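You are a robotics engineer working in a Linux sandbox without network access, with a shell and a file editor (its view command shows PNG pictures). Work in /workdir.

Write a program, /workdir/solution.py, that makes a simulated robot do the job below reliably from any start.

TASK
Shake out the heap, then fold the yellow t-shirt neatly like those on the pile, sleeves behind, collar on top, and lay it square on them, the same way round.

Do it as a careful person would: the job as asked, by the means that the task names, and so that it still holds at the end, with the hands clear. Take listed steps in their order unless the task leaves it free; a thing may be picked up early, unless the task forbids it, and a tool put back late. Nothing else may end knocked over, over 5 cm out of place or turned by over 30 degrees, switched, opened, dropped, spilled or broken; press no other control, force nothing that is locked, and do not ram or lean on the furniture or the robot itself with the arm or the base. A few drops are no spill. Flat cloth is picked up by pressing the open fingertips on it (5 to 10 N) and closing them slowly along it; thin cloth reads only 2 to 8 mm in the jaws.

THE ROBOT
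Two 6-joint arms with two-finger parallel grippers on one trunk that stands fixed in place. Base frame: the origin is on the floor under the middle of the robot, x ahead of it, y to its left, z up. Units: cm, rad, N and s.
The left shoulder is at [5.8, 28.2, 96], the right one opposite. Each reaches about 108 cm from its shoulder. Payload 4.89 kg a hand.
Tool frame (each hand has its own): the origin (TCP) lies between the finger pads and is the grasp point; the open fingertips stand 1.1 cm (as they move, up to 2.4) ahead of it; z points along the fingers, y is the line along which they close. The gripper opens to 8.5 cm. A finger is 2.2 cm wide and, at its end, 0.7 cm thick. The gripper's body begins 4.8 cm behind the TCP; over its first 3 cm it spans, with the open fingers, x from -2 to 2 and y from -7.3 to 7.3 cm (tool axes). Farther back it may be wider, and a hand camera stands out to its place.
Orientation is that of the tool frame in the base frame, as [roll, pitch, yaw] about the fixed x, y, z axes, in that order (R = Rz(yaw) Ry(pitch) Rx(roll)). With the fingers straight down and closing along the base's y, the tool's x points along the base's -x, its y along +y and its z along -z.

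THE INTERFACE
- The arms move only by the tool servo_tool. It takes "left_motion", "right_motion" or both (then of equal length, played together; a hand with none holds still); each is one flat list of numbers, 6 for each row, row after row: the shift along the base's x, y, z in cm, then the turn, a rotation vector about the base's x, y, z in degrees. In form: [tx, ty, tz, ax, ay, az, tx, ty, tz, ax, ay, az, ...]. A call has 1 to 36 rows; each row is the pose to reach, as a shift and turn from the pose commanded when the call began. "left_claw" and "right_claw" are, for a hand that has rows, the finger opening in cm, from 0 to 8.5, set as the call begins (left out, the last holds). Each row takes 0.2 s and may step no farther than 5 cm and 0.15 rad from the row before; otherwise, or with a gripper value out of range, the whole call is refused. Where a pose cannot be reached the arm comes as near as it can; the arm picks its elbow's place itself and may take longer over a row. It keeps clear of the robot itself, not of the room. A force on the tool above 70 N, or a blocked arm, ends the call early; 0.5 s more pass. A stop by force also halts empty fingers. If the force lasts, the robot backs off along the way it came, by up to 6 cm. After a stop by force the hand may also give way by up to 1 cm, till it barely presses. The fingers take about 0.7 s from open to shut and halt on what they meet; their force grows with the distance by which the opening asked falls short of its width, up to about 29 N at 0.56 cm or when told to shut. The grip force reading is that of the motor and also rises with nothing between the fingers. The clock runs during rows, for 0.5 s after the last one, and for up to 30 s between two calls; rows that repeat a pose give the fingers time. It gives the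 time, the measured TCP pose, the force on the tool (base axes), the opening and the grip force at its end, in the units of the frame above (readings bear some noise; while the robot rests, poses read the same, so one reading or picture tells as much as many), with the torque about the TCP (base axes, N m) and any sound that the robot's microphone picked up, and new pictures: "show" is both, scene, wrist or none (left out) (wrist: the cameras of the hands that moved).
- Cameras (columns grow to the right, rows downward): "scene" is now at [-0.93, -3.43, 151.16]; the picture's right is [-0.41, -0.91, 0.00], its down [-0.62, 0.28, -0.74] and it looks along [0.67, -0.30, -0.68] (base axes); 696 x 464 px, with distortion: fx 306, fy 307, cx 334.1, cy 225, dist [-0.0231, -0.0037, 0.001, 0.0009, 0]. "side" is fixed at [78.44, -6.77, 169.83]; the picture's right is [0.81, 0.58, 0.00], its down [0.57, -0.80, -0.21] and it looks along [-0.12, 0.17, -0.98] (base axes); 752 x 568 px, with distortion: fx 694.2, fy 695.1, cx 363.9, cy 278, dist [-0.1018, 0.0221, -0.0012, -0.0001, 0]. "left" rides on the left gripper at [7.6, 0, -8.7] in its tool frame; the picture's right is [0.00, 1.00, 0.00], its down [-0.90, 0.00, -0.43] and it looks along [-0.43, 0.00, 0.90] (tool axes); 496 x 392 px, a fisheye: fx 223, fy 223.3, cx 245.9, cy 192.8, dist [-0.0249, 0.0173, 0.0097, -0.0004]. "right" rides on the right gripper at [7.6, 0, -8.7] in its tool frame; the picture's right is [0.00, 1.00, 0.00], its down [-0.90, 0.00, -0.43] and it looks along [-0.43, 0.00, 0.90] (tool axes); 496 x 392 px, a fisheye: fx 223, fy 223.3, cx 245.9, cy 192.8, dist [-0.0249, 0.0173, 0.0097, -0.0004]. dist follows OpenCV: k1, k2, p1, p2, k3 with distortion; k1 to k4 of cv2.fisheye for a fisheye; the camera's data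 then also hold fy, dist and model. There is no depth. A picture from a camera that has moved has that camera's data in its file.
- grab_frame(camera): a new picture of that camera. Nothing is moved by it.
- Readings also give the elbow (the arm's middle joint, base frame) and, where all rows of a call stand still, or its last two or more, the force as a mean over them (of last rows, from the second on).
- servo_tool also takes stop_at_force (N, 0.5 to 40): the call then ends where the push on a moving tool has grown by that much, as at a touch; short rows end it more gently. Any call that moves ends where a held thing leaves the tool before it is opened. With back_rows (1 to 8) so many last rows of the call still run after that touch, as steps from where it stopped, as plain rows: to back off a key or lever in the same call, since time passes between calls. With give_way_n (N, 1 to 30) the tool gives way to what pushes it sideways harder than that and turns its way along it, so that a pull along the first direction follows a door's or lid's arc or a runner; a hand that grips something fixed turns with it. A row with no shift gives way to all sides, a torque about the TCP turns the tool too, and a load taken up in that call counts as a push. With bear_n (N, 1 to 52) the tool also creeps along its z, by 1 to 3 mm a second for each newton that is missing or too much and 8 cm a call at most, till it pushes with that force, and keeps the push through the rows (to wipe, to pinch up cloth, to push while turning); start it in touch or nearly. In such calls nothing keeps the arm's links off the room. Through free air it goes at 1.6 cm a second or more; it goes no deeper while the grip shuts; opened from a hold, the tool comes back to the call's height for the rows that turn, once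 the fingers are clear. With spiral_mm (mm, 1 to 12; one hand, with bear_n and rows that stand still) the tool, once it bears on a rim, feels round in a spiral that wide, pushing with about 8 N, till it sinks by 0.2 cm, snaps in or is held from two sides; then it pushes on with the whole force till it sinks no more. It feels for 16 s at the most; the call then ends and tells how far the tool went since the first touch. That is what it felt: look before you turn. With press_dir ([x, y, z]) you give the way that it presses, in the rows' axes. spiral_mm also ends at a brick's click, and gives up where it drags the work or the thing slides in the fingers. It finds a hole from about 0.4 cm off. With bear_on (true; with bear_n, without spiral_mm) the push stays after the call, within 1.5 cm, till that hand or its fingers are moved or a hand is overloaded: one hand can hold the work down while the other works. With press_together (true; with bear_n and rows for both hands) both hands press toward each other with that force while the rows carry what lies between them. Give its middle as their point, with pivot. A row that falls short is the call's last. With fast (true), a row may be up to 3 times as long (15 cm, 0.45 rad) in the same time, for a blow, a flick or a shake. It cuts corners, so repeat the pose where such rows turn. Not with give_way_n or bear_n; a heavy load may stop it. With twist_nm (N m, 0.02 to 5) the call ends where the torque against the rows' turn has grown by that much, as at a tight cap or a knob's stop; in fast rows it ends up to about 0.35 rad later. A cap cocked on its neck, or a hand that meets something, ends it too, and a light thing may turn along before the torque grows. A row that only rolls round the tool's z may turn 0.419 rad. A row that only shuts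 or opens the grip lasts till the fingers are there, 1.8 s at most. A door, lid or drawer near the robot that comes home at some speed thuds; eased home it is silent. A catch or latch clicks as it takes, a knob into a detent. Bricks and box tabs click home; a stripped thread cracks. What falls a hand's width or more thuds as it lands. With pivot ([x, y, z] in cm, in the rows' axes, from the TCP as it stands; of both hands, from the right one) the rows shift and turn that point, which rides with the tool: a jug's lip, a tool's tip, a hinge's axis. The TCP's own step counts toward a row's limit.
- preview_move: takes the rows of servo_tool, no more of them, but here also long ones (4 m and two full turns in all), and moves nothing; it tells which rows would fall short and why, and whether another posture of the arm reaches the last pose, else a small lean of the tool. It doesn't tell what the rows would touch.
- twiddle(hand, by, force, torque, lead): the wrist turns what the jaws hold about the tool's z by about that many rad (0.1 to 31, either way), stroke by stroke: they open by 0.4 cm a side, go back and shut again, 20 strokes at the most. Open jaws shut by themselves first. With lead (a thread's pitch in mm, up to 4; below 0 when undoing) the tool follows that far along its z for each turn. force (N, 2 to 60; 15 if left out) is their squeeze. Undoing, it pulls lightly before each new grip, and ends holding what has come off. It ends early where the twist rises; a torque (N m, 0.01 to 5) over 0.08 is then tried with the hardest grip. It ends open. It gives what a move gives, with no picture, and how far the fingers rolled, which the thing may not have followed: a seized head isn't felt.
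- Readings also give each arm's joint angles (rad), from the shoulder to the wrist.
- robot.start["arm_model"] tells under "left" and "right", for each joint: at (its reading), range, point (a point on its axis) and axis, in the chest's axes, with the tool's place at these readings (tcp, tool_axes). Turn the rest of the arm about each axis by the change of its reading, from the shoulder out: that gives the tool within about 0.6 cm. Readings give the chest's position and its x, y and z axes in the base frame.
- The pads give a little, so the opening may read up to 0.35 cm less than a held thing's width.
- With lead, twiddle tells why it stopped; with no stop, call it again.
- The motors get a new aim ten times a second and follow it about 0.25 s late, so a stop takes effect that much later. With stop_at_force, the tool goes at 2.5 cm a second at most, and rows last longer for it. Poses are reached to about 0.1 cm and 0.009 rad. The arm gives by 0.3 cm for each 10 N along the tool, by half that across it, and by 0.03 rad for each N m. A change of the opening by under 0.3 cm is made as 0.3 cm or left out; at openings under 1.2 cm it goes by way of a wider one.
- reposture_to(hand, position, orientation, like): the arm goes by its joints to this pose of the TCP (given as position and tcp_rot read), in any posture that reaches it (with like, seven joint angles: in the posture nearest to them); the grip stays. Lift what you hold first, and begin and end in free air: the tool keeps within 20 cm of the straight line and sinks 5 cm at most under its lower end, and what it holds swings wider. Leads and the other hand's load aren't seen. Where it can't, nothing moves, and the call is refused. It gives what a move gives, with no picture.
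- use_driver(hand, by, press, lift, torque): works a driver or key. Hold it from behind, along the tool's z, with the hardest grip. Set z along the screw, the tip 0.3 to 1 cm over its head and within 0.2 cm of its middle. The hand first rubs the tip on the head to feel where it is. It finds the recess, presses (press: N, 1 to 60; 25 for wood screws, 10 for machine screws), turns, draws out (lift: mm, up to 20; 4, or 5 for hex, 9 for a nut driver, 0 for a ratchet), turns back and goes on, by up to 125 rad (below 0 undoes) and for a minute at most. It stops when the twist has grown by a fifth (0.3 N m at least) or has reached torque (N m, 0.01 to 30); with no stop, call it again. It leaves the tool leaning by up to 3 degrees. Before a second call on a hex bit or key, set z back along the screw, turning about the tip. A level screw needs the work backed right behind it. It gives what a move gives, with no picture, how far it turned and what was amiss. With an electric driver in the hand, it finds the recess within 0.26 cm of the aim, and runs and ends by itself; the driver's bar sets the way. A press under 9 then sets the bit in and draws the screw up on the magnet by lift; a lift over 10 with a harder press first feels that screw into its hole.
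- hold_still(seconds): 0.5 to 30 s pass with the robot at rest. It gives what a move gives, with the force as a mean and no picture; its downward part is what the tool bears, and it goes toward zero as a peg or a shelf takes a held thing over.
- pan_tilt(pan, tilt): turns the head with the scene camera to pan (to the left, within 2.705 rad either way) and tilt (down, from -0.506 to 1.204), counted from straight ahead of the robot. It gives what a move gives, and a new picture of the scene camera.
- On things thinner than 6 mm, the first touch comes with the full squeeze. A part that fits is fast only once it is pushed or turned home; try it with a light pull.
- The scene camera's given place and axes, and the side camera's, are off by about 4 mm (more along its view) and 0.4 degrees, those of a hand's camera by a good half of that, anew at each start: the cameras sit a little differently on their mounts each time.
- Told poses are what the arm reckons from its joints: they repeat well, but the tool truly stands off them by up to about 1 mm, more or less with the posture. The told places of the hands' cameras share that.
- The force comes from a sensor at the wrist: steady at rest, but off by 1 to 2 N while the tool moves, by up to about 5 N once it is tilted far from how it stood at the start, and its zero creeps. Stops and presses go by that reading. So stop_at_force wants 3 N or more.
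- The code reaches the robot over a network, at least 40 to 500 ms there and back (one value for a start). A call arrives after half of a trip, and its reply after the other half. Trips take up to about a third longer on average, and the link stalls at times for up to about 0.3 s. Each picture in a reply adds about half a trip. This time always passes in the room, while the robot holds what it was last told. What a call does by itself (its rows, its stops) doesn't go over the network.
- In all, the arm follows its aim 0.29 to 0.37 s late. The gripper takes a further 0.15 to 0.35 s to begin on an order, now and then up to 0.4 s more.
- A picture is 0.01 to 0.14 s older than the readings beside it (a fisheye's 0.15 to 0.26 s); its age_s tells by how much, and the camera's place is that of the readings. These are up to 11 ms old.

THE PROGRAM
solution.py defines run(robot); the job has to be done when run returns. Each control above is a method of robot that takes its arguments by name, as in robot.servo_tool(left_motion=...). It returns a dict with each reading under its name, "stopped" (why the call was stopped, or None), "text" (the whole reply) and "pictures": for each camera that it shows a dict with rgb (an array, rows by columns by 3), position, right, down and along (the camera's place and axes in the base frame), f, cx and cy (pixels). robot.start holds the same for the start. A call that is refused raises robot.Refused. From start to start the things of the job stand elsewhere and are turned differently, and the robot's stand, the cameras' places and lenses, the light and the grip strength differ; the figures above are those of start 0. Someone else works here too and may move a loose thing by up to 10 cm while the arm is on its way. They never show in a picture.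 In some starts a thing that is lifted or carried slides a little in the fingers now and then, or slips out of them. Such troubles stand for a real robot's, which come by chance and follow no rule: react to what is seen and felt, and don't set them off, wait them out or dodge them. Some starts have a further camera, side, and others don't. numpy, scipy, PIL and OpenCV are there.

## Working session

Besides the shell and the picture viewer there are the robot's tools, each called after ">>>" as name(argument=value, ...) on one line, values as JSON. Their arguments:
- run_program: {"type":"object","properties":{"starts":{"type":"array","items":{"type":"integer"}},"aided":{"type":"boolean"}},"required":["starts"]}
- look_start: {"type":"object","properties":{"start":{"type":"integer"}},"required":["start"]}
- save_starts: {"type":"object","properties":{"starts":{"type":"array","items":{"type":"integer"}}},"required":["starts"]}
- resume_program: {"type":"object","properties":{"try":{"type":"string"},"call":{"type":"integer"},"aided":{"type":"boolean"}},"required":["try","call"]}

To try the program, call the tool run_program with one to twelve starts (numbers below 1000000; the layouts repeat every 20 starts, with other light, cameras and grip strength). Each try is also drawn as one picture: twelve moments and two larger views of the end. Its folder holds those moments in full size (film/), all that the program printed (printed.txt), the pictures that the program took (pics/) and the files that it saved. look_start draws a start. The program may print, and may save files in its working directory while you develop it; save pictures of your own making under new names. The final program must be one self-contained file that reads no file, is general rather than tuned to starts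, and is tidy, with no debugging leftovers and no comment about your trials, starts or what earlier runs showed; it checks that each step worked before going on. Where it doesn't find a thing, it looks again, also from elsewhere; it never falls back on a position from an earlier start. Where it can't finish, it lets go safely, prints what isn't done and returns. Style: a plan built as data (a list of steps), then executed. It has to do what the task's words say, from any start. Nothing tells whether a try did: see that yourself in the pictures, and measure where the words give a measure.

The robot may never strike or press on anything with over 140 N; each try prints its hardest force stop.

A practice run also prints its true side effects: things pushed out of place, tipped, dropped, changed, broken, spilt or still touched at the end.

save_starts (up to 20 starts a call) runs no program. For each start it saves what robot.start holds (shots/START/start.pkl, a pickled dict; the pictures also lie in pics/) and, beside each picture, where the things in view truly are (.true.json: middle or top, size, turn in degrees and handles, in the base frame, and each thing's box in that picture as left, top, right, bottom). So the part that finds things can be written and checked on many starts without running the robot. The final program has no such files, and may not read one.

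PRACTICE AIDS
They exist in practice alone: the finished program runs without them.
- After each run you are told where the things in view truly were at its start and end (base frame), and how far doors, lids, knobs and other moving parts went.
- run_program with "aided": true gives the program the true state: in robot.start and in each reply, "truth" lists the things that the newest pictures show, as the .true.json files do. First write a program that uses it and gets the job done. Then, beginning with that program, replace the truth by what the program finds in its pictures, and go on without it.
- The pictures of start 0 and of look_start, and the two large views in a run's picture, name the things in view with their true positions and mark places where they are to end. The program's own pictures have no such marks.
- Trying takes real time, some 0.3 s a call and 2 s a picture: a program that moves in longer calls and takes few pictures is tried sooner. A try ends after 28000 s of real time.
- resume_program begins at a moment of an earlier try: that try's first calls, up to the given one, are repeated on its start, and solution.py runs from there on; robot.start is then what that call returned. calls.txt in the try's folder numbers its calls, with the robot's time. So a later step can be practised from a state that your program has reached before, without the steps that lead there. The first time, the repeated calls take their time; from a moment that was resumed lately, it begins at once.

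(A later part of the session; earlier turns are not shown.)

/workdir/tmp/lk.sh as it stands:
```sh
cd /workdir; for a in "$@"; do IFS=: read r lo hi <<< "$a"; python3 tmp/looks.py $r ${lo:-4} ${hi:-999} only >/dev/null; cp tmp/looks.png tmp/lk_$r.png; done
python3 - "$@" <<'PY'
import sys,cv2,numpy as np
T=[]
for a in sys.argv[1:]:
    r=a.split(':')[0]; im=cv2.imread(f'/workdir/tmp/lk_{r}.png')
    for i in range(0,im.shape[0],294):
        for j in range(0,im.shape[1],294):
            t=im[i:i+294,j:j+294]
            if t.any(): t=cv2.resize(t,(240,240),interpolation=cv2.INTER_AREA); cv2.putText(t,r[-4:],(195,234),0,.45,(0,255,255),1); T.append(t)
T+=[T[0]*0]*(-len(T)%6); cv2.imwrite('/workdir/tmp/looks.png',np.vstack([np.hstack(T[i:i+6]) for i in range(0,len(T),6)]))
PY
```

```bash
cd /workdir && ls -d runs/*start10[1357]3 && bash tmp/lk.sh 020_start1073:70 019_start1053:200 2>&1 | tail -3; cat tmp/dry.py; cat tmp/rp.py; diff <(cat src_020/*.py) <(cat src/*.py)
```

```text
runs/019_start1013
runs/019_start1033
runs/020_start1053
runs/020_start1073
                                         ~~~~^^^^^^^^^^^^^^^^^^^^^^^^^^^^^
  File "<string>", line 19, in tile
IndexError: list index out of range
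import os,glob,sys
os.chdir('/workdir/tmp'); exec(open('/workdir/devx.py').read())
sys.path.insert(0,'/workdir'); from fake import Fake
class FS:
    def __init__(s,place,poly,prt):
        s.grid=g=Grid(place.out(np.mean(poly,0)),48,4)
        def fill(P):
            m=np.zeros((g.size,g.size),np.uint8); cv2.fillPoly(m,[(g.cells(place.out(P))[:,::-1]*8).astype(np.int32)],1,shift=3); return m>0
        s.mask=fill(poly); s.seen=np.ones_like(s.mask); el=lambda v,a,b: fill(np.array([0,v])+heading(np.arange(0,360,20))*[a,b])&prt
        r,d=el(29.3,2.8,1.5),el(22,5.3,2); s.yellow=s.mask&~r&~d; s.red=r*0.6; s.blue=s.yellow*-0.8; s.light=d*-0.9
def half(f): return np.array([(0,0),(f[0],0),(f[1],45.7),*PATTERN[6:]])
def draw(im,P,c,closed=True): cv2.polylines(im,[((np.array([125,100])-P)[:,::-1]*2.2*8).astype(np.int32)],closed,c,1,cv2.LINE_AA,3)
ims=[]
_tr=Body.transit
def tr(self,goals,**o):
    try: return _tr(self,goals,**o)
    except Setback as e:
        pickle.dump((k,self.poses(),goals),open('tf_%d_%d.pkl'%(k,it),'wb')); print('TF',{h:p.round().tolist() for h,p in self.poses().items()},{h:p.round().tolist() for h,p in goals.items()}); raise
Body.transit=tr
for k in eval(sys.argv[1]):
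    f=Fake(k); job=Job(f); b=job.body; room=b.room=job.room=true_room(k); room.left=room.right+145; H=job.hands=Hands(b,job.eyes)
    job.eyes.still_there=lambda *a:True; job.eyes.view_pile=lambda *r:Top(np.array([[-10,-11.5],[10.5,10.5]]),None,None); room.height=73.6; room.pile_top=78.6
    T=[t for t in f.start['truth'] if t['name']=='yellow t-shirt'][0]; c=np.array(T['centre'][:2]); tip=np.array(T['own_corners'][2][:2])
    poly=heading(np.arange(-80,261,20))*9; poly=np.vstack([poly,[(-1.4,-11.5),(1.4,-11.5)]]); fs=FS(Frame(c,bearing(c-tip)),poly,False)
    im=np.full((250,340,3),255,np.uint8); draw(im,room.board.out(box(room.board_size)),(0,0,0)); draw(im,np.array([(room.front,room.right),(room.back,room.right),(room.back,room.left),(room.front,room.left)]),(0,0,0))
    out=[]
    for it in range(7):
        sh=Shirt(fs,fs.mask,fs.mask&False); t=time.process_time()
        try: job.eyes.look(spaced(sh.outline,6.0),74,26)
        except Setback as e: out.append('LOOKFAIL '+str({h:p.round() for h,p in b.poses().items()}))
        try: n,move,way=job.choose(sh)
        except Setback as e: out.append('FAIL '+str(e)); break
        t=time.process_time()-t; job.tried[n]+=1; job.let_go=way.ends()
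        keys=[way.pinches,*H.lifting(move,way),*H.laying(move,way)]
        pin=' '.join('%d/%d'%(abs(wrap(p[3]+90-move.closings[0 if len(way.pinches)==1 else int(np.argmin(length(move.points-p[:2])))],180)),length(p[4:])) for p in way.pinches.values())
        out.append(f"{'ABCDEF'[n]}{'h' if n==2 and abs(move.marks[0,1]-move.marks[1,1])<5 else ''} {H.line(way.pinches)[1]:.0f}>{way.angle:.0f} [{pin}] L{max(length(p[4:]) for q in keys for p in q.values()):.0f}/{max(length(p[4:]) for p in keys[-1].values()):.0f} m{b.course_margin(keys):.1f} {t:.1f}s")
        if n==5: out.append('at %s sw%s r%s c%d '%(move.points.mean(0).round(),move.swerve,move.retreat,move.cost)+' '.join('%d,%d'%tuple(p[4:]@heading(p[3])*np.sign(heading(p[3])@(q['left']-q['right'])[:2]) for p in q.values()) for q in keys)+' tw '+str([round(wrap(keys[-1][h][3]-keys[0][h][3]-way.angle+H.line(way.pinches)[1])) for h in HANDS]))
        try: H.make(move,way,sh)
        except Setback as e: out.append('SETBACK '+str(e))
        H.touches=[73.6]; room.height=73.6; room.pile_top=78.6
        if n==5: break
        s=np.sign(move.marks[0,0]); Fh=FOLD
        poly=[np.array([(0,-2),(8,18),(9,43),(1,41),(-7,22)]),mirrored([(17.6,0),(17.6,28),(27,33),(25,35)]),mirrored(PATTERN),np.vstack([half(Fh)*[s,1],PATTERN[::-1]*[-s,1]]),mirrored(half(Fh))][n]
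        fs=FS(way.place(),poly,n>=2); draw(im,way.place().out(poly),[(200,200,200),(255,150,0),(0,170,0),(0,0,255),(255,0,255)][n])
    print(k,int(f.s['t']),' | '.join(out),flush=True); cv2.putText(im,str(k),(3,14),0,.5,(0,0,255),1); ims.append(im)
while len(ims)%5: ims.append(ims[0]*0)
cv2.imwrite('dry%s.png'%sys.argv[1][6:8].strip(',)'),np.vstack([np.hstack(ims[i:i+5]) for i in range(0,len(ims),5)]))
if len(sys.argv)>2:
    for K in keys: print({h:p.round().tolist() for h,p in K.items()},'apart %.1f'%b.apart(K['left'],K['right']),'spare %.1f'%b.arms['right'].wrist(K['right'])[3])
# what would be chosen at recorded looks; args: run, then n:held (held = hem|none)
exec(open('/workdir/tmp/un.py').read()); import time
job,P,get,shirt=replay(sys.argv[1])
for a in sys.argv[2:]:
    n,held,*t=a.split(':'); s=shirt(int(n)); job.tried=[0,int(t[0]) if t else 0,0,0,0,0]
    job.let_go=s.hem_corners(s.skirt) if held=='hem' and s.skirt else np.array(s.corners()[:2])
    t=time.process_time()
    try: k,m,w=job.choose(s)
    except Setback as e: print(n,'FAIL',e); continue
    H=job.hands; keys=[w.pinches,*H.lifting(m,w),*H.laying(m,w)]
    print(n,'ABCDEF'[k],'skirt',s.skirt is not None,'print',s.print is not None,'pts',m.points.round().tolist(),'marks',np.round(m.marks).tolist(),'%.0f>%.0f'%(H.line(w.pinches)[1],w.angle),'pinch lean',[round(length(p[4:])) for p in w.pinches.values()],'to',w.place().out([0,23.5]).round(),'yaw %.0f'%wrap(w.place().yaw),'m%.1f'%job.body.course_margin(keys),'%.0fs'%(time.process_time()-t))
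15d14
< from functools import partial
207c206,208
<         above, beside = centres[..., 2] - self.pile_top - 1.0, self.off_pile(centres) - 0.8
---
>         """The room round spheres that cover an arm; the rims of its thick links may stand out under theirs."""
>         heights = centres[..., 2] - 1.8 * (radii > 4)
>         above, beside = heights - self.pile_top - 1.0, self.off_pile(centres) - 0.8
209c210
<         gaps = np.minimum.reduce([centres[..., 2] - self.height, self.back - 2 - centres[..., 0], pile])
---
>         gaps = np.minimum.reduce([heights - self.height, self.back - 2 - centres[..., 0], pile])
644a646,660
>     def sleeves(self):
>         """For each sleeve that lies free beside the notch of its armpit: its tip and the end away from the hem."""
>         ends, pairs = np.array(self.corners()[:2]), []
>         hull = np.sort(cv2.convexHull(self.outline.astype(np.float32), returnPoints=False)[:, 0])
>         for first, last in zip(hull, np.roll(hull, -1)):
>             bay = np.roll(self.outline, -first, 0)[:(last - first) % len(self.outline) + 1]
>             depths = abs((bay - bay[0]) @ unit(across(bay[-1] - bay[0])))
>             pit = bay[depths.argmax()]
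>             cuff, hem = sorted(bay[[0, -1]], key=lambda point: length(point - pit))
>             near = self.outline[(length(self.outline - cuff) < 11) & ((self.outline - pit) @ (cuff - hem) >= 0)]
>             asides = abs((near - ends[0]) @ unit(across(ends[1] - ends[0])))
>             if depths.max() > 3 and length(cuff - pit) < 13 < length(cuff - ends).min() and asides.max() > 11:
>                 pairs.append((near[asides.argmax()], ends[(ends @ (cuff - hem)).argmax()]))
>         return pairs
> 
1053a1070,1076
>     def twist(self, points, closing, stacked=False):
>         """The cost of hands that could not stand square to a heading as they pinch at two points."""
>         move = Move(points, [closing] * 2, points, points, [], stacked=stacked)
>         choices = [(sum(abs(wrap(pose[3] - closing - 90, 180)) for pose in poses.values()), strain)
>                    for _, grasps in self.grasps(move) for poses, strain in grasps]
>         return min(((0.6 + stacked) * twist + max(strain - 6, 0) for twist, strain in choices), default=120)
> 
1312c1335
< MOST_MOVES = 24
---
> MOST_MOVES = 36
1339,1348c1362,1363
< def folding_twist(hands, side, place):
<     """The cost of hands that could not stand square to a shirt at a place, to tuck a side and then to lift it."""
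<     cost = 0.0
<     for marks, closing, stacked in (([(10 * side, 2), (10 * side, 43)], place.yaw + 90, False),
<                                     ([(-7, 23.5), (7, 23.5)], place.yaw, True)):
<         move = Move(place.out(marks), [closing] * 2, marks, FLAT, [], stacked=stacked)
<         choices = [(sum(abs(wrap(pose[3] - closing - 90, 180)) for pose in poses.values()), strain)
<                    for _, grasps in hands.grasps(move) for poses, strain in grasps]
<         cost += min(((0.6 + stacked) * twist + max(strain - 6, 0) for twist, strain in choices), default=120)
<     return cost
---
> def tucking_twist(hands, side, place):
>     return hands.twist(place.out([(10 * side, 2), (10 * side, 43)]), place.yaw + 90)
1360,1368d1374
< def flattening(hands, points, closing, marks, run, **details):
<     """Both hands lift the shirt by one end, shake it and lay it face up."""
<     def sequel(place):
<         tucks, lift = folding_effort(hands, place)
<         return 1.5 * np.minimum(*tucks) + 0.2 * lift
< 
<     return Move(points, [closing] * 2, marks, FLAT, trailing(run, 45), 52, sequel, stretch=7, shake=True, **details)
< 
< 
1370c1376,1381
<     """One hand takes an end that sticks out of the heap."""
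---
>     """One hand takes an end that sticks out of the heap, or a shirt that has come to lie badly on the pile."""
>     room = job.room
>     if shirt is None:
>         spot = room.board.out(np.roll([(6, 5), (0, -6), (-6, 5)], job.missed, 0)[0])
>         return [draping(job.hands, spot, room.board.yaw + turn, level=room.pile_top - room.height + 0.8)
>                 for turn in (0, 90)]
1373c1384
<     ranked = [tip for tip, _ in ranked if job.room.off_pile(tip) > 2.5]
---
>     ranked = [tip for tip, _ in ranked if room.off_pile(tip) > 2.5]
1381c1392
<     """Both hands take the ends of the draped shirt, or two corners of a half open one that they did not just hold."""
---
>     """Both hands take the ends of the draped shirt; of a half open one the sleeves, or a corner that is new to them."""
1398,1399c1409,1412
<     return [holding(ends, 22, [(19, -2), (25, 36)], 36, 42, 0) for ends in itertools.permutations(corners, 2)
<             if length(ends[0] - ends[1]) > 15 and length(np.array(ends)[:, None] - job.let_go).min(1).max() > 9]
---
>     pairs = [(pair, 0) for pair in shirt.sleeves() if shirt.area > 700]
>     pairs += [(pair, 25) for pair in itertools.combinations(corners, 2)]
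>     return [holding(pair[::order], 22, [(19, -2), (25, 36)], 36, 42, cost) for pair, cost in pairs for order in SIDES
>             if length(pair[0] - pair[1]) > 15 and not job.just_held(pair)]
1403c1416,1418
<     """Both hands take the corners of the hem. To turn the shirt over they pinch along the hem, which leaves no lip."""
---
>     """Both hands take the corners of the hem, and the shirt is shaken and laid out at full length.
> 
>     If that has not done it they take the shoulders: a rolled hem then falls open, and the shirt can be turned over."""
1406,1410c1421,1441
<     face = -1 if shirt.print is None and shirt.skirt.into(shirt.outline)[:, 1].max() > 41 else 1
<     points = np.array([shirt.inset(corner, 2.4 + job.deeper() / 2)[0] for corner in shirt.hem_corners(shirt.skirt)])
<     marks = np.array([(face * side * 15.8, 1.7) for side in SIDES])
<     closing = bearing(points[0] - points[1]) + 90 * (face > 0)
<     return [flattening(job.hands, points, closing, marks, run, cost=cost) for run, cost in ((45, 0), (41, 25))]
---
>     corners, asides = shirt.hem_corners(shirt.skirt), np.array(SIDES)
>     by_shoulders = job.just_held(corners)
>     face = -1 if by_shoulders and shirt.print is None else 1
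>     if by_shoulders:
>         tops = shirt.extent(shirt.skirt, 13.5 * asides, 1)[1]
>         points = shirt.skirt.out(np.column_stack([13.5 * asides, tops - 2.8 - job.deeper() / 2]))
>         marks = np.column_stack([face * 13.5 * asides, [41.5] * 2])
>     else:
>         points = np.array([shirt.inset(corner, 2.4 + job.deeper() / 2)[0] for corner in corners])
>         marks = np.column_stack([15.8 * asides, [1.7] * 2])
> 
>     def sequel(place):
>         tucks, lift = folding_effort(job.hands, place)
>         hem = job.hands.effort(place(np.array([-16, 1])), place(np.array([16, 1])), True)
>         return by_shoulders * hem + (face > 0) * (1.5 * np.minimum(*tucks) + 0.2 * lift)
> 
>     def outlook(place):
>         return min(tucking_twist(job.hands, side, place) for side in SIDES) if face > 0 else 0.0
> 
>     return [Move(points, [bearing(points[0] - points[1]) + 90] * 2, marks, FLAT, trailing(run, 45), 52, sequel, outlook,
>                  stretch=7, shake=True, cost=cost) for run, cost in ((45, 0), (41, 25))]
1442a1474,1477
>         def outlook(place, side=side):
>             lift = job.hands.twist(place.out([(-7, 23.5), (7, 23.5)]), place.yaw, stacked=True)
>             return tucking_twist(job.hands, -side, place) + lift
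> 
1446d1480
<         outlook = partial(folding_twist, job.hands, -side)
1496,1513d1529
< def take_back_by_shoulders(job):
<     """A shirt that has come to lie badly on the pile is lifted off by its shoulders and laid flat."""
<     if job.result is None:
<         return []
<     across_it, up = job.pile.into(job.room.board.out(job.result.bounds)).T
<     marks = np.array([(-7.5, 44.0), (7.5, 44.0)])
<     points = job.pile.out(marks + [across_it.mean(), up.max() - SHIRT_LENGTH])
<     return [flattening(job.hands, points, job.pile.yaw, marks, 45, level=job.room.pile_top - job.room.height + 0.8)]
< 
< 
< def take_back(job):
<     """One hand takes the shirt off the pile, each time by another spot."""
<     room = job.room
<     spot = np.roll([(6, 5), (0, -6), (-6, 5)], job.missed, 0)[0]
<     return [draping(job.hands, room.board.out(spot), room.board.yaw + turn, level=room.pile_top - room.height + 0.8)
<             for turn in (0, 90)]
< 
< 
1517,1519c1533,1534
<     moves: object           # the moves that would do this step; none if the shirt is not ready for it
<     tries: int              # how often it is tried before the job goes back to an earlier step
<     off_pile: object = None  # the moves that do it if the shirt lies on the pile
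---
>     moves: object   # the moves that would do this step; none if the shirt is not ready for it
>     tries: int      # how often it is tried before the job goes back to an earlier step
1523c1538
<     Step("shake out the heap", shake_out, MOST_MOVES, take_back),
---
>     Step("shake out the heap", shake_out, MOST_MOVES),
1525c1540
<     Step("lay it flat, face up", lay_flat, 3, take_back_by_shoulders),
---
>     Step("lay it flat, face up", lay_flat, 4),
1538c1553
<         self.room = self.hands = self.pile = self.model = self.result = None
---
>         self.room = self.hands = self.pile = self.model = None
1541c1556
<         self.let_go = None
---
>         self.let_go, self.on_pile = None, False
1554a1570,1573
>     def just_held(self, points):
>         """Whether the hands last let go of the cloth at all of some points."""
>         return length(np.array(points)[:, None] - self.let_go).min(1).max() < 9
> 
1564,1568c1583,1587
<         if shirt is None and self.let_go is None:
<             raise Setback("the heap is not to be seen")
<         for number, step in reversed(list(enumerate(PLAN[:1] if self.let_go is None else PLAN))):
<             if self.tried[number] < step.tries and (shirt or step.off_pile):
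<                 choice = self.hands.plan(step.moves(self, shirt) if shirt else step.off_pile(self))
---
>         if shirt is None and not self.on_pile:
>             raise Setback("the shirt is not to be seen")
>         for number, step in reversed(list(enumerate(PLAN if shirt and self.let_go is not None else PLAN[:1]))):
>             if self.tried[number] < step.tries:
>                 choice = self.hands.plan(step.moves(self, shirt))
1595c1614
<         self.result, outward = top, np.array([[-1], [1]])
---
>         outward = np.array([[-1], [1]])
1609a1629,1630
>                 last = self.reached == len(PLAN) - 1
>                 self.on_pile = last or shirt is None
1611,1612c1632,1634
<                 self.missed, self.let_go, outline = 0, way.ends(), way.place().out(move.outline)
<                 if self.reached == len(PLAN) - 1:
---
>                 self.missed, self.let_go, self.on_pile = 0, way.ends(), last
>                 outline = way.place().out(move.outline)
>                 if last:
```

View /workdir/tmp/looks.png

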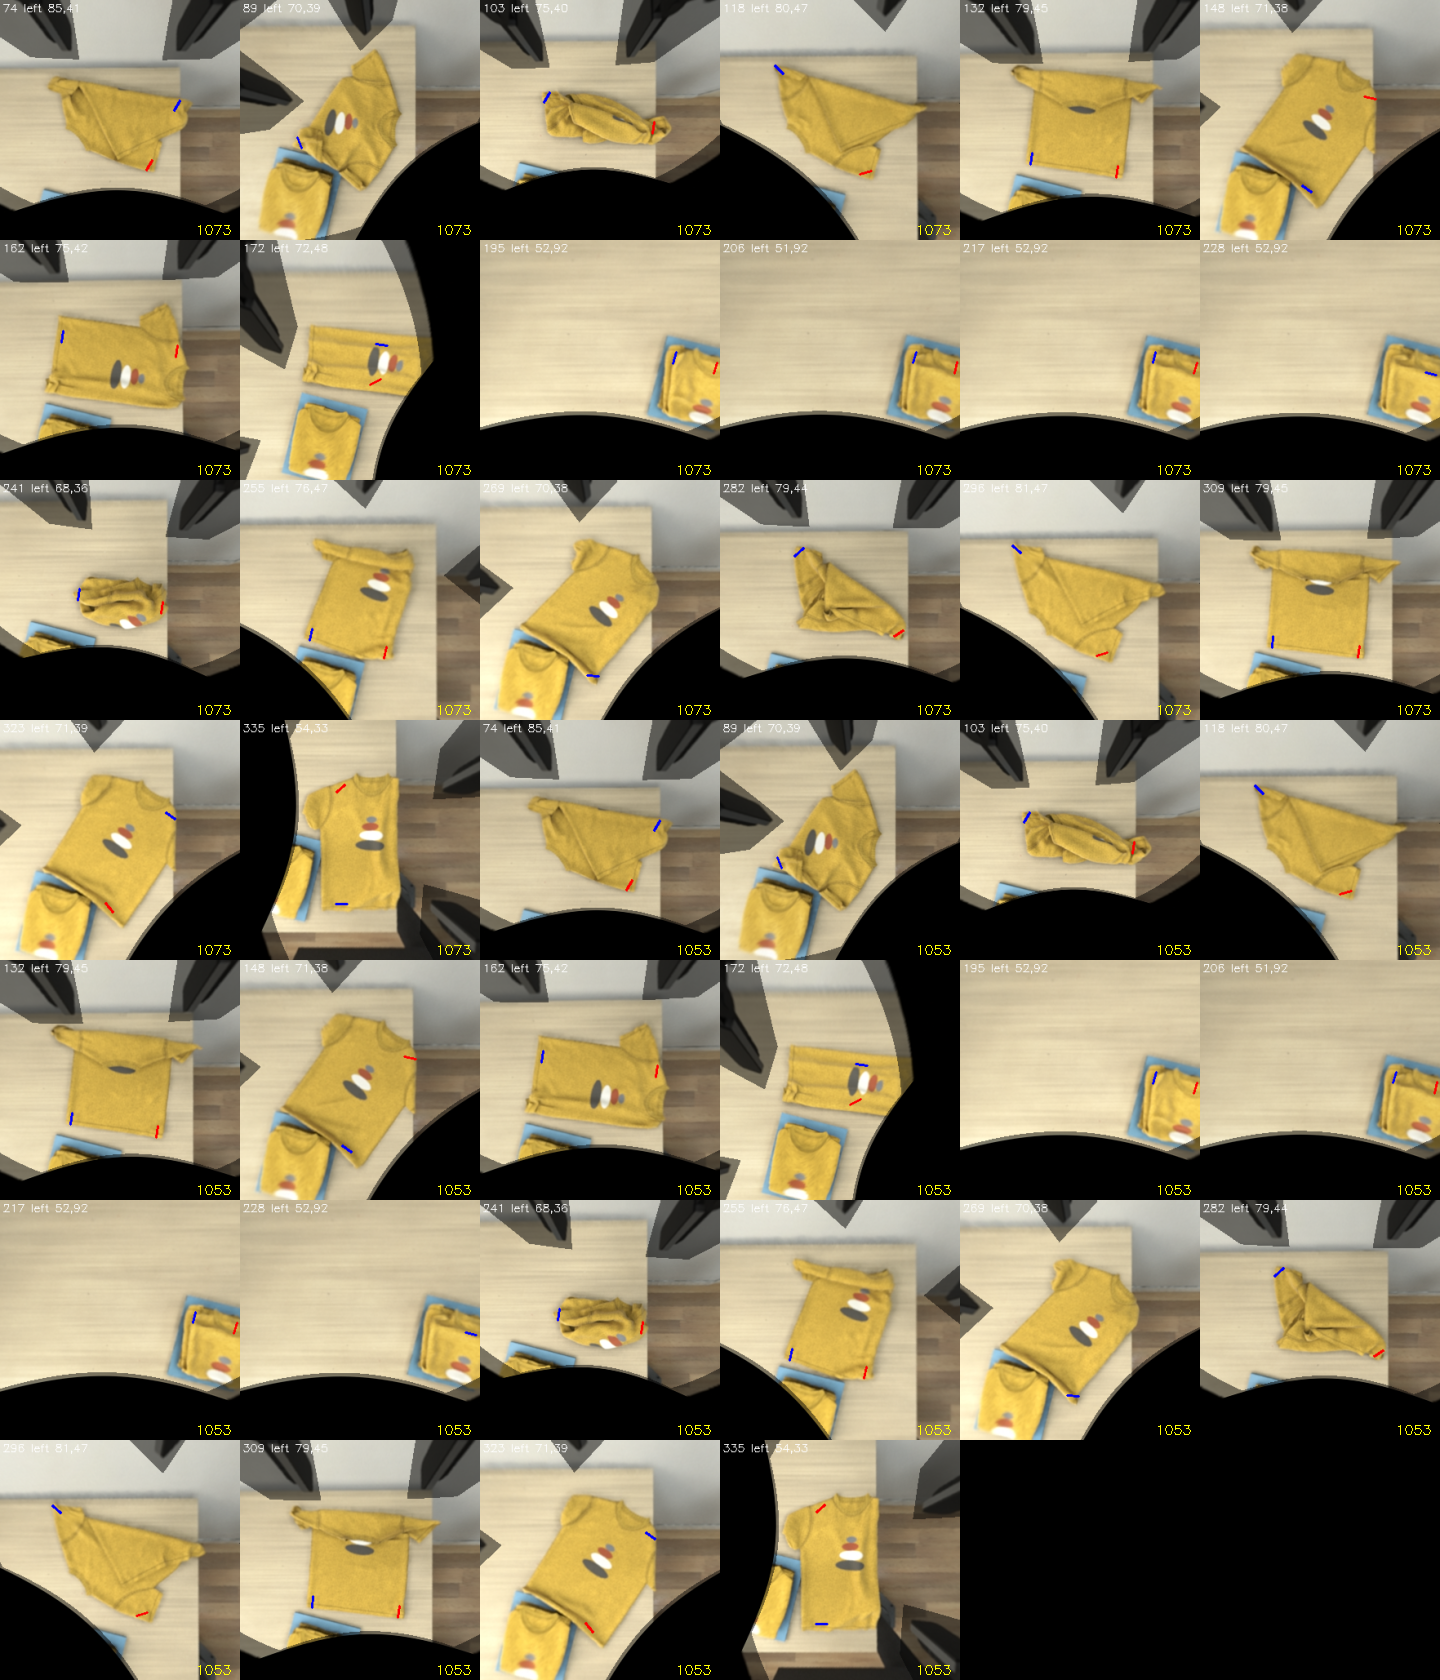

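```bash
cd /workdir && cat tmp/un.py; cat devx.py | head -40; python3 tmp/rp.py 021_start2013 74:none 91:hem 106:none; python3 tmp/rp.py 021_start2033 73:none 89:hem;  python3 tmp/rp.py 020_start1073 132:none 309:none
```

```text
# helpers for unaided runs
import sys,glob,json,os,numpy as np,cv2
exec(''.join(open(f).read() for f in sorted(glob.glob('/workdir/src/*.py'))))
def pics(run):
    out=[]
    for f in sorted(glob.glob(f'/workdir/runs/{run}/pics/*_*.json')):
        n,cam=os.path.basename(f)[:-5].split('_')
        if cam not in HANDS: continue
        p=json.load(open(f)); p={k:(np.array(v) if isinstance(v,list) else v) for k,v in p.items()}
        p['rgb']=cv2.imread(f[:-5]+'.png')[...,::-1].copy(); p['opening']=8.5; p['ground']=ground_tint(p); p['n']=int(n); p['cam']=cam
        out.append(p)
    return out
def pile_truth(k):
    tj=json.load(open(glob.glob(f'/workdir/shots/{k%20}/**/*scene*.true.json',recursive=True)[0])); tj=tj if isinstance(tj,list) else tj.get('things',tj)
    P=max([t for t in tj if t['name'].startswith('folded')],key=lambda t:t.get('middle',t.get('centre'))[2])
    return Frame(P.get('middle',P.get('centre'))[:2],[v for kk,v in P.items() if 'turn' in kk or 'yaw' in kk][0]+90)
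def px(g,P): return tuple(int(round(v)) for v in g.cells(np.asarray(P,float))[::-1])
def tile(ims,cols):
    h,w=ims[0].shape[:2]; ims=ims+[np.zeros_like(ims[0])]*(-len(ims)%cols)
    return np.vstack([np.hstack(ims[i:i+cols]) for i in range(0,len(ims),cols)])
sys.path.insert(0,'/workdir'); from fake import Fake
import pickle
def tcp_pose(q,job):
    y=q['right']; x=-(0.43*q['along']+0.9*q['down']); z=0.9*q['along']-0.43*q['down']; R=Rotation.from_matrix(np.stack([unit(x),y,unit(z)],1))
    h=q['cam']; job.body.state=dict(job.body.state); job.body.state[h+'_position']=list(q['position']-7.6*unit(x)+8.7*unit(z)); job.body.state[h+'_tcp_rot']=list(R.as_euler('xyz'))
    return job.body.pose(h)
def replay(run):
    k=int(run.split('start')[1]); P=pics(run); job=Job(Fake(k)); get=lambda n,c:[p for p in P if p['n']==n and p['cam']==c][0]
    c=f'/workdir/tmp/room_{run}.pkl'
    if os.path.exists(c):
        d=pickle.load(open(c,'rb')); room=Room(**{**d,'board':Frame(*d['board'])})
    else:
        ns=sorted({p['n'] for p in P}); n1=[n for n in ns if n and abs(tcp_pose(get(n,'left'),job)[2]-121)<1.5 and abs(tcp_pose(get(n,'right'),job)[2]-121)<1.5][0]
        room,_=survey([get(ns[ns.index(n1)-1],'left'),get(n1,'left'),get(n1,'right')],pile_truth(k).origin)
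        room.pile_top+=73.6-room.height; room.height=73.6
        pickle.dump({**vars(room),'board':(room.board.origin,room.board.yaw)},open(c,'wb'))
    job.room=job.body.room=room; job.hands=Hands(job.body,job.eyes); job.let_go=np.zeros((2,2))
    def shirt(n,cam='left'):
        p=get(n,cam); s=Sight(Grid(p['position'][:2],60,1),p,74.5); m=job.eyes.cloth_in(s)
        s=Sight(Grid(s.grid.points[m].mean(0),48,4),p,74.5); return Shirt(s,job.eyes.cloth_in(s),job.eyes.pile_in(s))
    return job,P,get,shirt
import time,os,json,pickle,sys,traceback
src=''.join(open('/workdir/src/'+f).read() for f in sorted(os.listdir('/workdir/src')) if f.endswith('.py'))
if os.path.basename(os.getcwd())[:1].isdigit(): open('core.py','w').write(src)
exec(compile(src,'core.py','exec'))
LAY=json.load(open('/workdir/layouts.json'))
def log(*a):
    with open('log.txt','a') as f: print(*a,file=f)
def start_no(): return int(''.join(c for c in os.getcwd().split('start')[-1].split('_')[0] if c.isdigit()))
def yl(r):
    _,y,z=Rotation.from_euler('xyz',r).as_matrix().T; t=np.degrees(np.arccos(np.clip(-z[2],-1,1)))*unit(z[:2]); y=Rotation.from_rotvec([*across(t),0],degrees=True).apply(y)
    return int(wrap(bearing(y)-90)),int(t[0]),int(t[1])
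class Spy:
    def __init__(s,robot):
        s._r=robot; s.start=robot.start if 'arm_model' in robot.start else {**robot.start,'arm_model':pickle.load(open(f'/workdir/shots/{start_no()%20}/start.pkl','rb'))['arm_model']}; s.Refused=robot.Refused; s.n=0; s.t0=time.time(); s.truth=robot.start.get('truth'); s.q=robot.start; s.c=time.process_time()
    def shirt(s):
        x=[t for t in s.truth or [] if t['name']=='yellow t-shirt']; return x[0] if x else None
    def __getattr__(s,name):
        def f(**kw):
            cpu=time.process_time()-s.c; r=getattr(s._r,name)(**kw); s.n+=1
            if 'left_position' in r: s.q=r
            if r.get('truth'): s.truth=r['truth']
            q=s.q; T=s.shirt()
            o={k:(round(v,1) if isinstance(v,float) else v) for k,v in kw.items() if 'motion' not in k and k not in('press_dir','right_claw')}
            log(f"#{s.n} {name[:5]} {max([len(v)//6 for k,v in kw.items() if 'motion' in k]+[0])} {o} c{cpu:.1f} w{time.time()-s.t0:.0f} t{q['t']} {(r['stopped'] or '')[:70]}",*[f"|{h[0]} {np.round(q[h+'_position'],1).tolist()} {yl(q[h+'_tcp_rot'])} F{q[h+'_ft_force']} w{q[h+'_width']}" for h in HANDS if h+'_motion' in kw],
                *[l for l in r['text'].split('\n') if ':' not in l[:22] and not l.startswith(('left joints','right joints')) or 'short' in l][:2])
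            if T and r.get('truth') and 'show' in kw: log('      own',T['own_corners'],'neck',T['neck'],'open',T['lies_open'],'top',T['top_z'])
            s.c=time.process_time()
            return r
        return f
def true_room(k):
    l=LAY[str(k%20)]; return Room(74.0,l['xb']-80,l['xb'],l['ye'],l['ye']+110,Frame([l['px'],l['py']],l['yaw']),np.array([24.,29]),79.0,np.zeros((0,2)))
74 C skirt True print True pts [[58.0, 38.0], [66.0, 67.0]] marks [[16.0, 2.0], [-16.0, 2.0]] 74>52 pinch lean [15, 0] to [71. 36.] yaw -38 m0.9 16s
91 D skirt False print True pts [[47.0, 42.0], [78.0, 20.0]] marks [[10.0, 3.0], [6.0, 40.0]] 145>90 pinch lean [0, 25] to [70. 37.] yaw -95 m0.9 25s
106 B skirt True print True pts [[89.0, 22.0], [61.0, 19.0]] marks [[-22, 34], [22, 34]] 1>75 pinch lean [0, 0] to [82. 46.] yaw -15 m0.3 1s
73 C skirt True print True pts [[58.0, 31.0], [63.0, 61.0]] marks [[16.0, 2.0], [-16.0, 2.0]] 82>52 pinch lean [0, 0] to [71. 39.] yaw -38 m0.3 16s
89 C skirt True print True pts [[62.0, 22.0], [89.0, 34.0]] marks [[14.0, 42.0], [-14.0, 42.0]] 24>105 pinch lean [0, 0] to [64. 37.] yaw 15 m0.5 9s
132 C skirt True print True pts [[61.0, 32.0], [66.0, 62.0]] marks [[16.0, 2.0], [-16.0, 2.0]] 82>52 pinch lean [5, 0] to [70. 38.] yaw -38 m-0.1 17s
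309 C skirt True print True pts [[60.0, 32.0], [64.0, 62.0]] marks [[16.0, 2.0], [-16.0, 2.0]] 83>52 pinch lean [5, 0] to [70. 38.] yaw -38 m-0.1 16s
```

```bash
cd /workdir && cat src/b_arm.py
```

```text
# ---------------------------------------------------------------- the arms

UPPER_ARM, FOREARM, WRIST_LINK, HAND_LENGTH = 42.5, 39.2, 10.0, 24.2
SHOULDER_OFFSET, WRIST_OFFSET = 13.8, 13.3
LEAST_SPAN, LEAST_RADIUS = 14.0, 25.5
LEANS = np.array(sorted(np.arange(-30.0, 86.0, 3.0), key=abs))


def tool_axes(poses):
    way, tilt = heading(poses[..., 3]), poses[..., 4:]
    angle, axis = np.radians(length(tilt))[..., None], at_height(-across(unit(tilt)), 0.0)
    upright = at_height(-way, 0.0), at_height(across(way), 0.0), at_height(0 * way, -1.0)
    return [v * np.cos(angle) + np.cross(axis, v) * np.sin(angle)
            + axis * (axis * v).sum(-1, keepdims=True) * (1 - np.cos(angle)) for v in upright]


class Arm:
    """Where an arm's links are for a pose of its hand, with the elbow up."""

    def __init__(self, start, hand):
        self.side = 1.0 if hand == "left" else -1.0
        self.base = np.add(start["arm_model"][hand]["point"][0], start["chest position"])

    def azimuth(self, point):
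        return bearing(np.asarray(point)[..., :2] - self.base[:2])

    def reach(self, points, height, most_lean):
        """How far inside the arm's reach points at a height are, if the hand may lean outward."""
        lean = np.radians(np.linspace(0, most_lean, 12))
        rise = height - self.base[2] + HAND_LENGTH * np.cos(lean) - WRIST_LINK * np.sin(lean)
        wrist = np.sqrt(np.maximum((UPPER_ARM + FOREARM - 1) ** 2 - rise ** 2, 0)) + WRIST_LINK * np.cos(lean)
        farthest = (np.hypot(wrist, WRIST_OFFSET) + HAND_LENGTH * np.sin(lean)).max()
        radius = length(points - self.base[:2])
        return np.minimum(farthest - radius, radius - LEAST_RADIUS - 2)

    def wrist(self, poses):
        """The wrist's two joints, the arm's plane, and the reach that is left."""
        x, _, z = tool_axes(poses)
        outer = poses[..., :3] - HAND_LENGTH * z
        radius = np.maximum(length((outer - self.base)[..., :2]), WRIST_OFFSET + 1)
        turn = self.azimuth(outer) + self.side * np.degrees(np.arcsin(WRIST_OFFSET / radius))
        normal = at_height(across(heading(turn)), 0.0)
        link = np.cross(z, normal)
        bend = length(link)
        link = unit(link)
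        inner = outer - WRIST_LINK * link
        span = length(inner + self.side * WRIST_OFFSET * normal - self.base)
        spare = np.minimum.reduce([
            UPPER_ARM + FOREARM - 0.8 - span, span - LEAST_SPAN, radius - LEAST_RADIUS, 40 * (bend - 0.5),
            150 * ((x * -link).sum(-1) + 0.96), 88 - length(poses[..., 4:])])
        return outer, inner, normal, spare

    def least_lean(self, poses, spare=1.0):
        """The poses, leaning as much more, outward or inward, as it takes to reach them."""
        poses = np.array(poses, float)
        flat = poses.reshape(-1, 6)
        short = self.wrist(flat)[3] < spare
        trials = np.repeat(flat[short, None], len(LEANS), 1)
        trials[..., 4:] += LEANS[:, None] * heading(self.azimuth(trials))
        flat[short] = trials[np.arange(len(trials)), np.argmax(np.minimum(self.wrist(trials)[3], spare), 1)]
        return poses

    def balls(self, poses):
        """Spheres that cover the arm: their centres and radii."""
        x, y, z = tool_axes(poses)
        outer, inner, normal, _ = self.wrist(poses)
        inward = -self.side * normal
        hinge = inner - WRIST_OFFSET * inward
        span = np.minimum(length(hinge - self.base), UPPER_ARM + FOREARM)[..., None]
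        way = unit(hinge - self.base)
        along = (span ** 2 + UPPER_ARM ** 2 - FOREARM ** 2) / (2 * span)
        rise = np.sqrt(np.maximum(UPPER_ARM ** 2 - along ** 2, 0))
        elbow = self.base + along * way + rise * np.cross(way, normal)
        shoulder, knee = self.base + SHOULDER_OFFSET * inward, elbow + SHOULDER_OFFSET * inward
        tcp = poses[..., :3]
        parts = [(shoulder + (knee - shoulder) * k / 7, {0: 8.8, 7: 7.4}.get(k, 7.2)) for k in range(8)]
        parts += [(self.base + 0 * tcp, 9.0), (knee + 2 * inward, 6.2), (elbow + 6 * inward, 6.2)]
        parts += [(elbow + (hinge - elbow) * k / 7, 6.2 if k == 0 else 4.6) for k in range(8)]
        parts += [(hinge - 2 * inward, 4.5), ((hinge + inner) / 2, 4.3),
                  (inner + 0.2 * (inner - outer), 4.6), ((inner + outer) / 2, 4.3)]
        parts += [(tcp - back * z, 4.6) for back in (26, 20, 15)] + [(tcp - 10 * z, 3.9)]
        parts += [(tcp - 15 * z - 4 * x, 2.6), (tcp - 9.8 * z + 8.1 * x, 3.2)]
        parts += [(tcp - 6.5 * z + side * 4.7 * y, 2.5) for side in (1, -1)]
        parts += [(tcp - 1.0 * z + side * 1.5 * y, 1.3) for side in (1, -1)]
        return np.stack([p for p, _ in parts], -2), np.array([r for _, r in parts])


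@dataclass
class Room:
    """The table, the wall behind it, the pile on its board and whatever else lies about."""
    height: float
    front: float
    back: float
    right: float
    left: float
    board: Frame
    board_size: np.ndarray
    pile_top: float
    clutter: np.ndarray

    def off_pile(self, points):
        out = abs(self.board.into(points[..., :2])) - self.board_size / 2
        return length(np.maximum(out, 0)) + np.minimum(out.max(-1), 0)

    def off_things(self, points):
        gaps = [length(points - thing) - 3.0 for thing in self.clutter]
        return np.minimum.reduce([self.off_pile(points), *gaps])

    def inside(self, points):
        x, y = points[..., 0], points[..., 1]
        return np.minimum.reduce([x - self.front, self.back - x, y - self.right, self.left - y])

    def onto_table(self, points):
        return np.clip(points, [self.front + 2.5, self.right + 1.5], [self.back - 1.5, self.left - 1.5])

    def clearance(self, centres, radii):
        """The room round spheres that cover an arm; the rims of its thick links may stand out under theirs."""
        heights = centres[..., 2] - 1.8 * (radii > 4)
        above, beside = heights - self.pile_top - 1.0, self.off_pile(centres) - 0.8
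        pile = np.where(beside > 0, np.hypot(beside, np.maximum(above, 0)), above)
        gaps = np.minimum.reduce([heights - self.height, self.back - 2 - centres[..., 0], pile])
        return (gaps - radii).min(-1)


def by_hand(keys):
    return {hand: [key[hand] for key in keys] for hand in keys[0]}


class Body:
    """Both arms: builds paths, checks them and plays them on the robot."""

    def __init__(self, robot):
        self.robot, self.state = robot, robot.start
        self.arms = {hand: Arm(robot.start, hand) for hand in HANDS}
        self.room = None

    def call(self, name, **arguments):
        try:
            reply = getattr(self.robot, name)(**arguments)
        except self.robot.Refused as refusal:
            raise Setback(f"the robot refused: {refusal}") from None
        if "left_position" in reply:
            self.state = reply
        return reply

    def turn(self, hand):
        return Rotation.from_euler("xyz", self.state[hand + "_tcp_rot"])

    def pose(self, hand):
        _, y, z = self.turn(hand).as_matrix().T
        place = self.state[hand + "_position"]
        tilt = np.degrees(np.arccos(np.clip(-z[2], -1, 1))) * unit(z[:2])
        y = Rotation.from_rotvec([*across(tilt), 0], degrees=True).apply(y)
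        azimuth = self.arms[hand].azimuth(place)
        return np.array([*place, azimuth + wrap(bearing(y) - 90 - azimuth), *tilt])

    def poses(self, hands=HANDS):
        return {hand: self.pose(hand) for hand in hands}

    def width(self, hand):
        return self.state[hand + "_width"]

    def options(self, hand, point, yaw, stiff, sway):
        """The best poses at a point that are in reach and clear of the room, and their costs.

        `stiff` is how many degrees of lean one degree off the yaw is worth. With `sway` both
        fingertips stay at the same height, and the hand leans as nearly by that much as it can."""
        arm = self.arms[hand]
        if sway is not None:
            twist, lean = lattice(np.arange(-90, 91, 7.5), np.arange(-25, 46, 5.0)).T
            tilt = lean[:, None] * heading(yaw + twist)
            lean = lean - sway
        else:
            twist, lean, way = lattice(np.arange(-90, 91, 30.0), np.arange(0, 86, 6.0), np.arange(0, 360, 30.0)).T
            twist, lean, way = (values[(lean > 0) | (way == 0)] for values in (twist, lean, way))
            tilt = lean[:, None] * heading(arm.azimuth(point) + way)
        trials = np.column_stack([np.tile(point, (len(tilt), 1)), yaw + twist, tilt])
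        reach = arm.wrist(trials)[3] - 1e3 * (abs(trials[:, 3] - arm.azimuth(point)) > 165)
        cost = stiff * abs(twist) + abs(lean) + 25 * np.maximum(1.0 - reach, 0) + 1e3 * (reach < 0)
        order = np.argsort(cost)[:48]
        trials, cost = trials[order], cost[order]
        if self.room is not None:
            gaps = self.room.clearance(*arm.balls(trials))
            cost += (gaps < 0) * (500 - 50 * gaps)
        order = np.argsort(cost)
        return trials[order], cost[order]

    def stances(self, points, yaws, stiff, sways=None):
        """The best poses for one or both hands that keep the arms off each other."""
        choices = {hand: self.options(hand, point, yaws[hand], stiff, sways and sways[hand])
                   for hand, point in points.items()}
        poses = {hand: trials[0] for hand, (trials, _) in choices.items()}
        if len(poses) == 1 or self.apart(poses["left"], poses["right"]) > 0.5:
            return poses
        (lefts, left_cost), (rights, right_cost) = choices["left"], choices["right"]
        gaps = self.apart(lefts[:, None], rights[None])
        cost = left_cost[:, None] + right_cost + 60 * np.maximum(0.5 - gaps, 0)
        i, j = np.unravel_index(cost.argmin(), cost.shape)
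        return {"left": lefts[i], "right": rights[j]}

    def apart(self, left, right):
        """The room that poses of the two hands leave between the arms."""
        (a, a_radii), (b, b_radii) = self.arms["left"].balls(left), self.arms["right"].balls(right)
        square = (a * a).sum(-1)[..., None] + (b * b).sum(-1)[..., None, :] - 2 * a @ np.swapaxes(b, -1, -2)
        return (np.sqrt(np.maximum(square, 0)) - a_radii[:, None] - b_radii).min((-2, -1)) - 2.5

    def route(self, keys, begin=None, step=4.7, swing=7.8):
        """Rows through key poses (a list for each hand), at most a step apart."""
        begin = begin or self.poses()
        hands = list(keys)
        knots = np.stack([np.array([begin[hand], *keys[hand]], float) for hand in hands], 1)
        shares = np.linspace(0, 1, 9)[1:, None, None]
        fine = np.concatenate([knots[:1]] + [a + (b - a) * shares for a, b in zip(knots, knots[1:])])
        for i, hand in enumerate(hands):
            fine[1:-1, i] = self.arms[hand].least_lean(fine[1:-1, i], 0.3)
        change = np.diff(fine, axis=0)
        turned = abs(change[..., 3]) + length(change[..., 4:])
        need = np.maximum(length(change[..., :3]) / step, turned / swing).max(1).reshape(-1, 8) + 1e-6
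        need *= (np.ceil(need.sum(1) - 0.02).clip(1) / need.sum(1))[:, None]
        clock = np.concatenate([[0], np.cumsum(need)])
        ticks = np.arange(1, round(clock[-1]) + 1)
        return {hand: np.stack([np.interp(ticks, clock, fine[:, i, k]) for k in range(6)], 1)
                for i, hand in enumerate(hands)}

    def margin(self, rows, begin=None, caution=0.0):
        """The least room that is left along the rows: below zero they cannot be played."""
        begin = begin or self.poses()
        gaps = [0.7 * (self.apart(*(rows.get(hand, begin[hand][None]) for hand in HANDS)).min() - caution)]
        for hand, poses in rows.items():
            gaps.append(self.arms[hand].wrist(poses)[3].min())
            if self.room is not None:
                gaps.append(self.room.clearance(*self.arms[hand].balls(poses)).min())
        return min(gaps)

    def course_margin(self, keys):
        """The margin along key poses from the first on, with a hand that has none parked."""
        begin = {**{hand: self.parked(hand) for hand in HANDS}, **keys[0]}
        return self.margin(self.route(by_hand(keys), begin, step=7.0, swing=15.0), begin)

    def play(self, rows, show=None, **options):
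        count = len(next(iter(rows.values())))
        for first in range(0, count, 36):
            for hand, poses in rows.items():
                poses = poses[first:first + 36]
                turns = Rotation.from_matrix(np.stack(tool_axes(poses), -1)) * self.turn(hand).inv()
                shifts = poses[:, :3] - self.state[hand + "_position"]
                options[hand + "_motion"] = np.hstack([shifts, turns.as_rotvec(degrees=True)]).ravel().tolist()
            if show and first + 36 >= count:
                options["show"] = show
            reply = self.call("servo_tool", **options)
            if reply["stopped"]:
                break
            if any(length(self.pose(hand)[:3] - poses[:first + 36][-1, :3]) > 2.0 for hand, poses in rows.items()):
                raise Setback("a move fell short")
        return reply

    def go(self, keys, step=4.7, claw=None, rest=0, **options):
        """Moves through key poses (each for one or both hands); a setback if the hands don't arrive."""
        rows = self.route(by_hand(keys), step=step)
        rows = {hand: np.vstack([poses] + [poses[-1]] * rest) for hand, poses in rows.items()}
        if claw is not None:
            options.update({hand + "_claw": claw for hand in rows})
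        reply = self.play(rows, **options)
        if reply["stopped"]:
            raise Setback("a move was stopped: " + reply["stopped"])
        return reply

    def nudge(self, hands, shift=(0.0, 0.0), rows=1, claw=None, **options):
        """Shifts hands a little along the table, or holds them still."""
        for hand in hands:
            options[hand + "_motion"] = [float(value) for k in range(1, rows + 1)
                                         for value in (*np.multiply(shift, k / rows), 0, 0, 0, 0)]
            if claw is not None:
                options[hand + "_claw"] = claw
        return self.call("servo_tool", **options)

    def above(self, poses, rise):
        return {hand: self.arms[hand].least_lean(pose + [0, 0, rise, 0, 0, 0]) for hand, pose in poses.items()}

    def parked(self, hand):
        yaw = 35.0 if hand == "left" else -5.0
        return np.array([*(self.arms[hand].base[:2] + 52 * heading(yaw)), 108.0, yaw, 0.0, 0.0])

    def stations(self, hand, begin, goal):
        """Where an empty hand may pass: over its start, over its goal, and at places to its own side."""
        arm, floor = self.arms[hand], self.room.height + 14 if self.room is not None else 0.0
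        ends = [np.array([*pose[:2], max(pose[2], floor), *pose[3:]]) for pose in (begin, goal)]
        asides = [[*(pose[:2] + 20 * arm.side * across(heading(arm.azimuth(pose)))), pose[2] + 8, pose[3], 0, 0]
                  for pose in ends]
        return arm.least_lean([*ends, self.parked(hand), *asides])

    def way_to(self, goals, caution):
        """Key poses that take both hands to their goals by the shortest clear way."""
        begin = self.poses()
        stations = [self.stations(hand, begin[hand], goals[hand]) for hand in HANDS]
        rows = [np.maximum(length(gaps[..., :3]) / 4.7, length(gaps[..., 3:]) / 7.8)
                for gaps in (poses[:, None] - poses for poses in stations)]

        def key(node):
            return {hand: poses[k] for hand, poses, k in zip(HANDS, stations, node)}

        def time(a, b):
            return 1 + max(rows[0][a[0], b[0]], rows[1][a[1], b[1]])

        def squeeze_between(a, b):
            margin = self.margin(self.route(by_hand([key(b)]), key(a)), key(a), caution)
            given = [self.margin({}, key(end), caution) for end in {a, b} & {(0, 0), goal}]
            return max(min([0.0, *given]) - margin - 0.2, 0)

        nodes, goal = set(itertools.product(range(len(stations[0])), repeat=2)), (1, 1)
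        queue = [(0.0, 0.0, [(0, 0)], 0.0)]
        while True:
            guess, cost, path, squeeze = heapq.heappop(queue)
            if path[-1] not in nodes:
                continue
            if squeeze < 0:
                squeeze = squeeze_between(*path[-2:])
                heapq.heappush(queue, (guess + 60 * squeeze, cost + 60 * squeeze, path, squeeze))
            elif squeeze > 1.5 + caution:
                raise Setback("there is no clear way for the arms")
            elif path[-1] == goal:
                break
            else:
                nodes.remove(path[-1])
                for node in nodes:
                    reached = cost + time(path[-1], node)
                    heapq.heappush(queue, (reached + time(node, goal) - (node == goal), reached, path + [node], -1.0))
        keys = [begin]
        for poses in (*map(key, path), goals):
            if max(abs(poses[hand] - keys[-1][hand]).max() for hand in HANDS) > 0.3:
                keys.append(poses)
        return keys[1:] or [goals]

    def part(self):
        """Moves the arms a little off each other."""
        shifts = np.pad(lattice([-6, 0, 6], [-6, 0, 6], [1.5, 5]), ((0, 0), (0, 3)))
        trials, cramped = [], []
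        for hand, arm in self.arms.items():
            trials.append(arm.least_lean(self.pose(hand) + shifts))
            gaps = [arm.wrist(trials[-1])[3]] + [room.clearance(*arm.balls(trials[-1])) for room in [self.room] if room]
            cramped.append(-np.min(gaps, 0).clip(None, 0))
        merit = self.apart(trials[0][:, None], trials[1][None]) - 20 * np.add.outer(*cramped)
        best = np.unravel_index(merit.argmax(), merit.shape)
        with suppress(Setback):
            self.go([{hand: poses[k] for hand, poses, k in zip(HANDS, trials, best)}])

    def transit(self, goals, **options):
        """Takes the hands to their goals, by a wider way if the first is blocked; one that has no goal parks."""
        goals = {hand: goals.get(hand, self.parked(hand)) for hand in HANDS}
        for caution in (0.0, 3.0):
            with suppress(Setback):
                return self.go(self.way_to(goals, caution), **options)
            self.part()
        raise Setback("there is no clear way for the arms")
```

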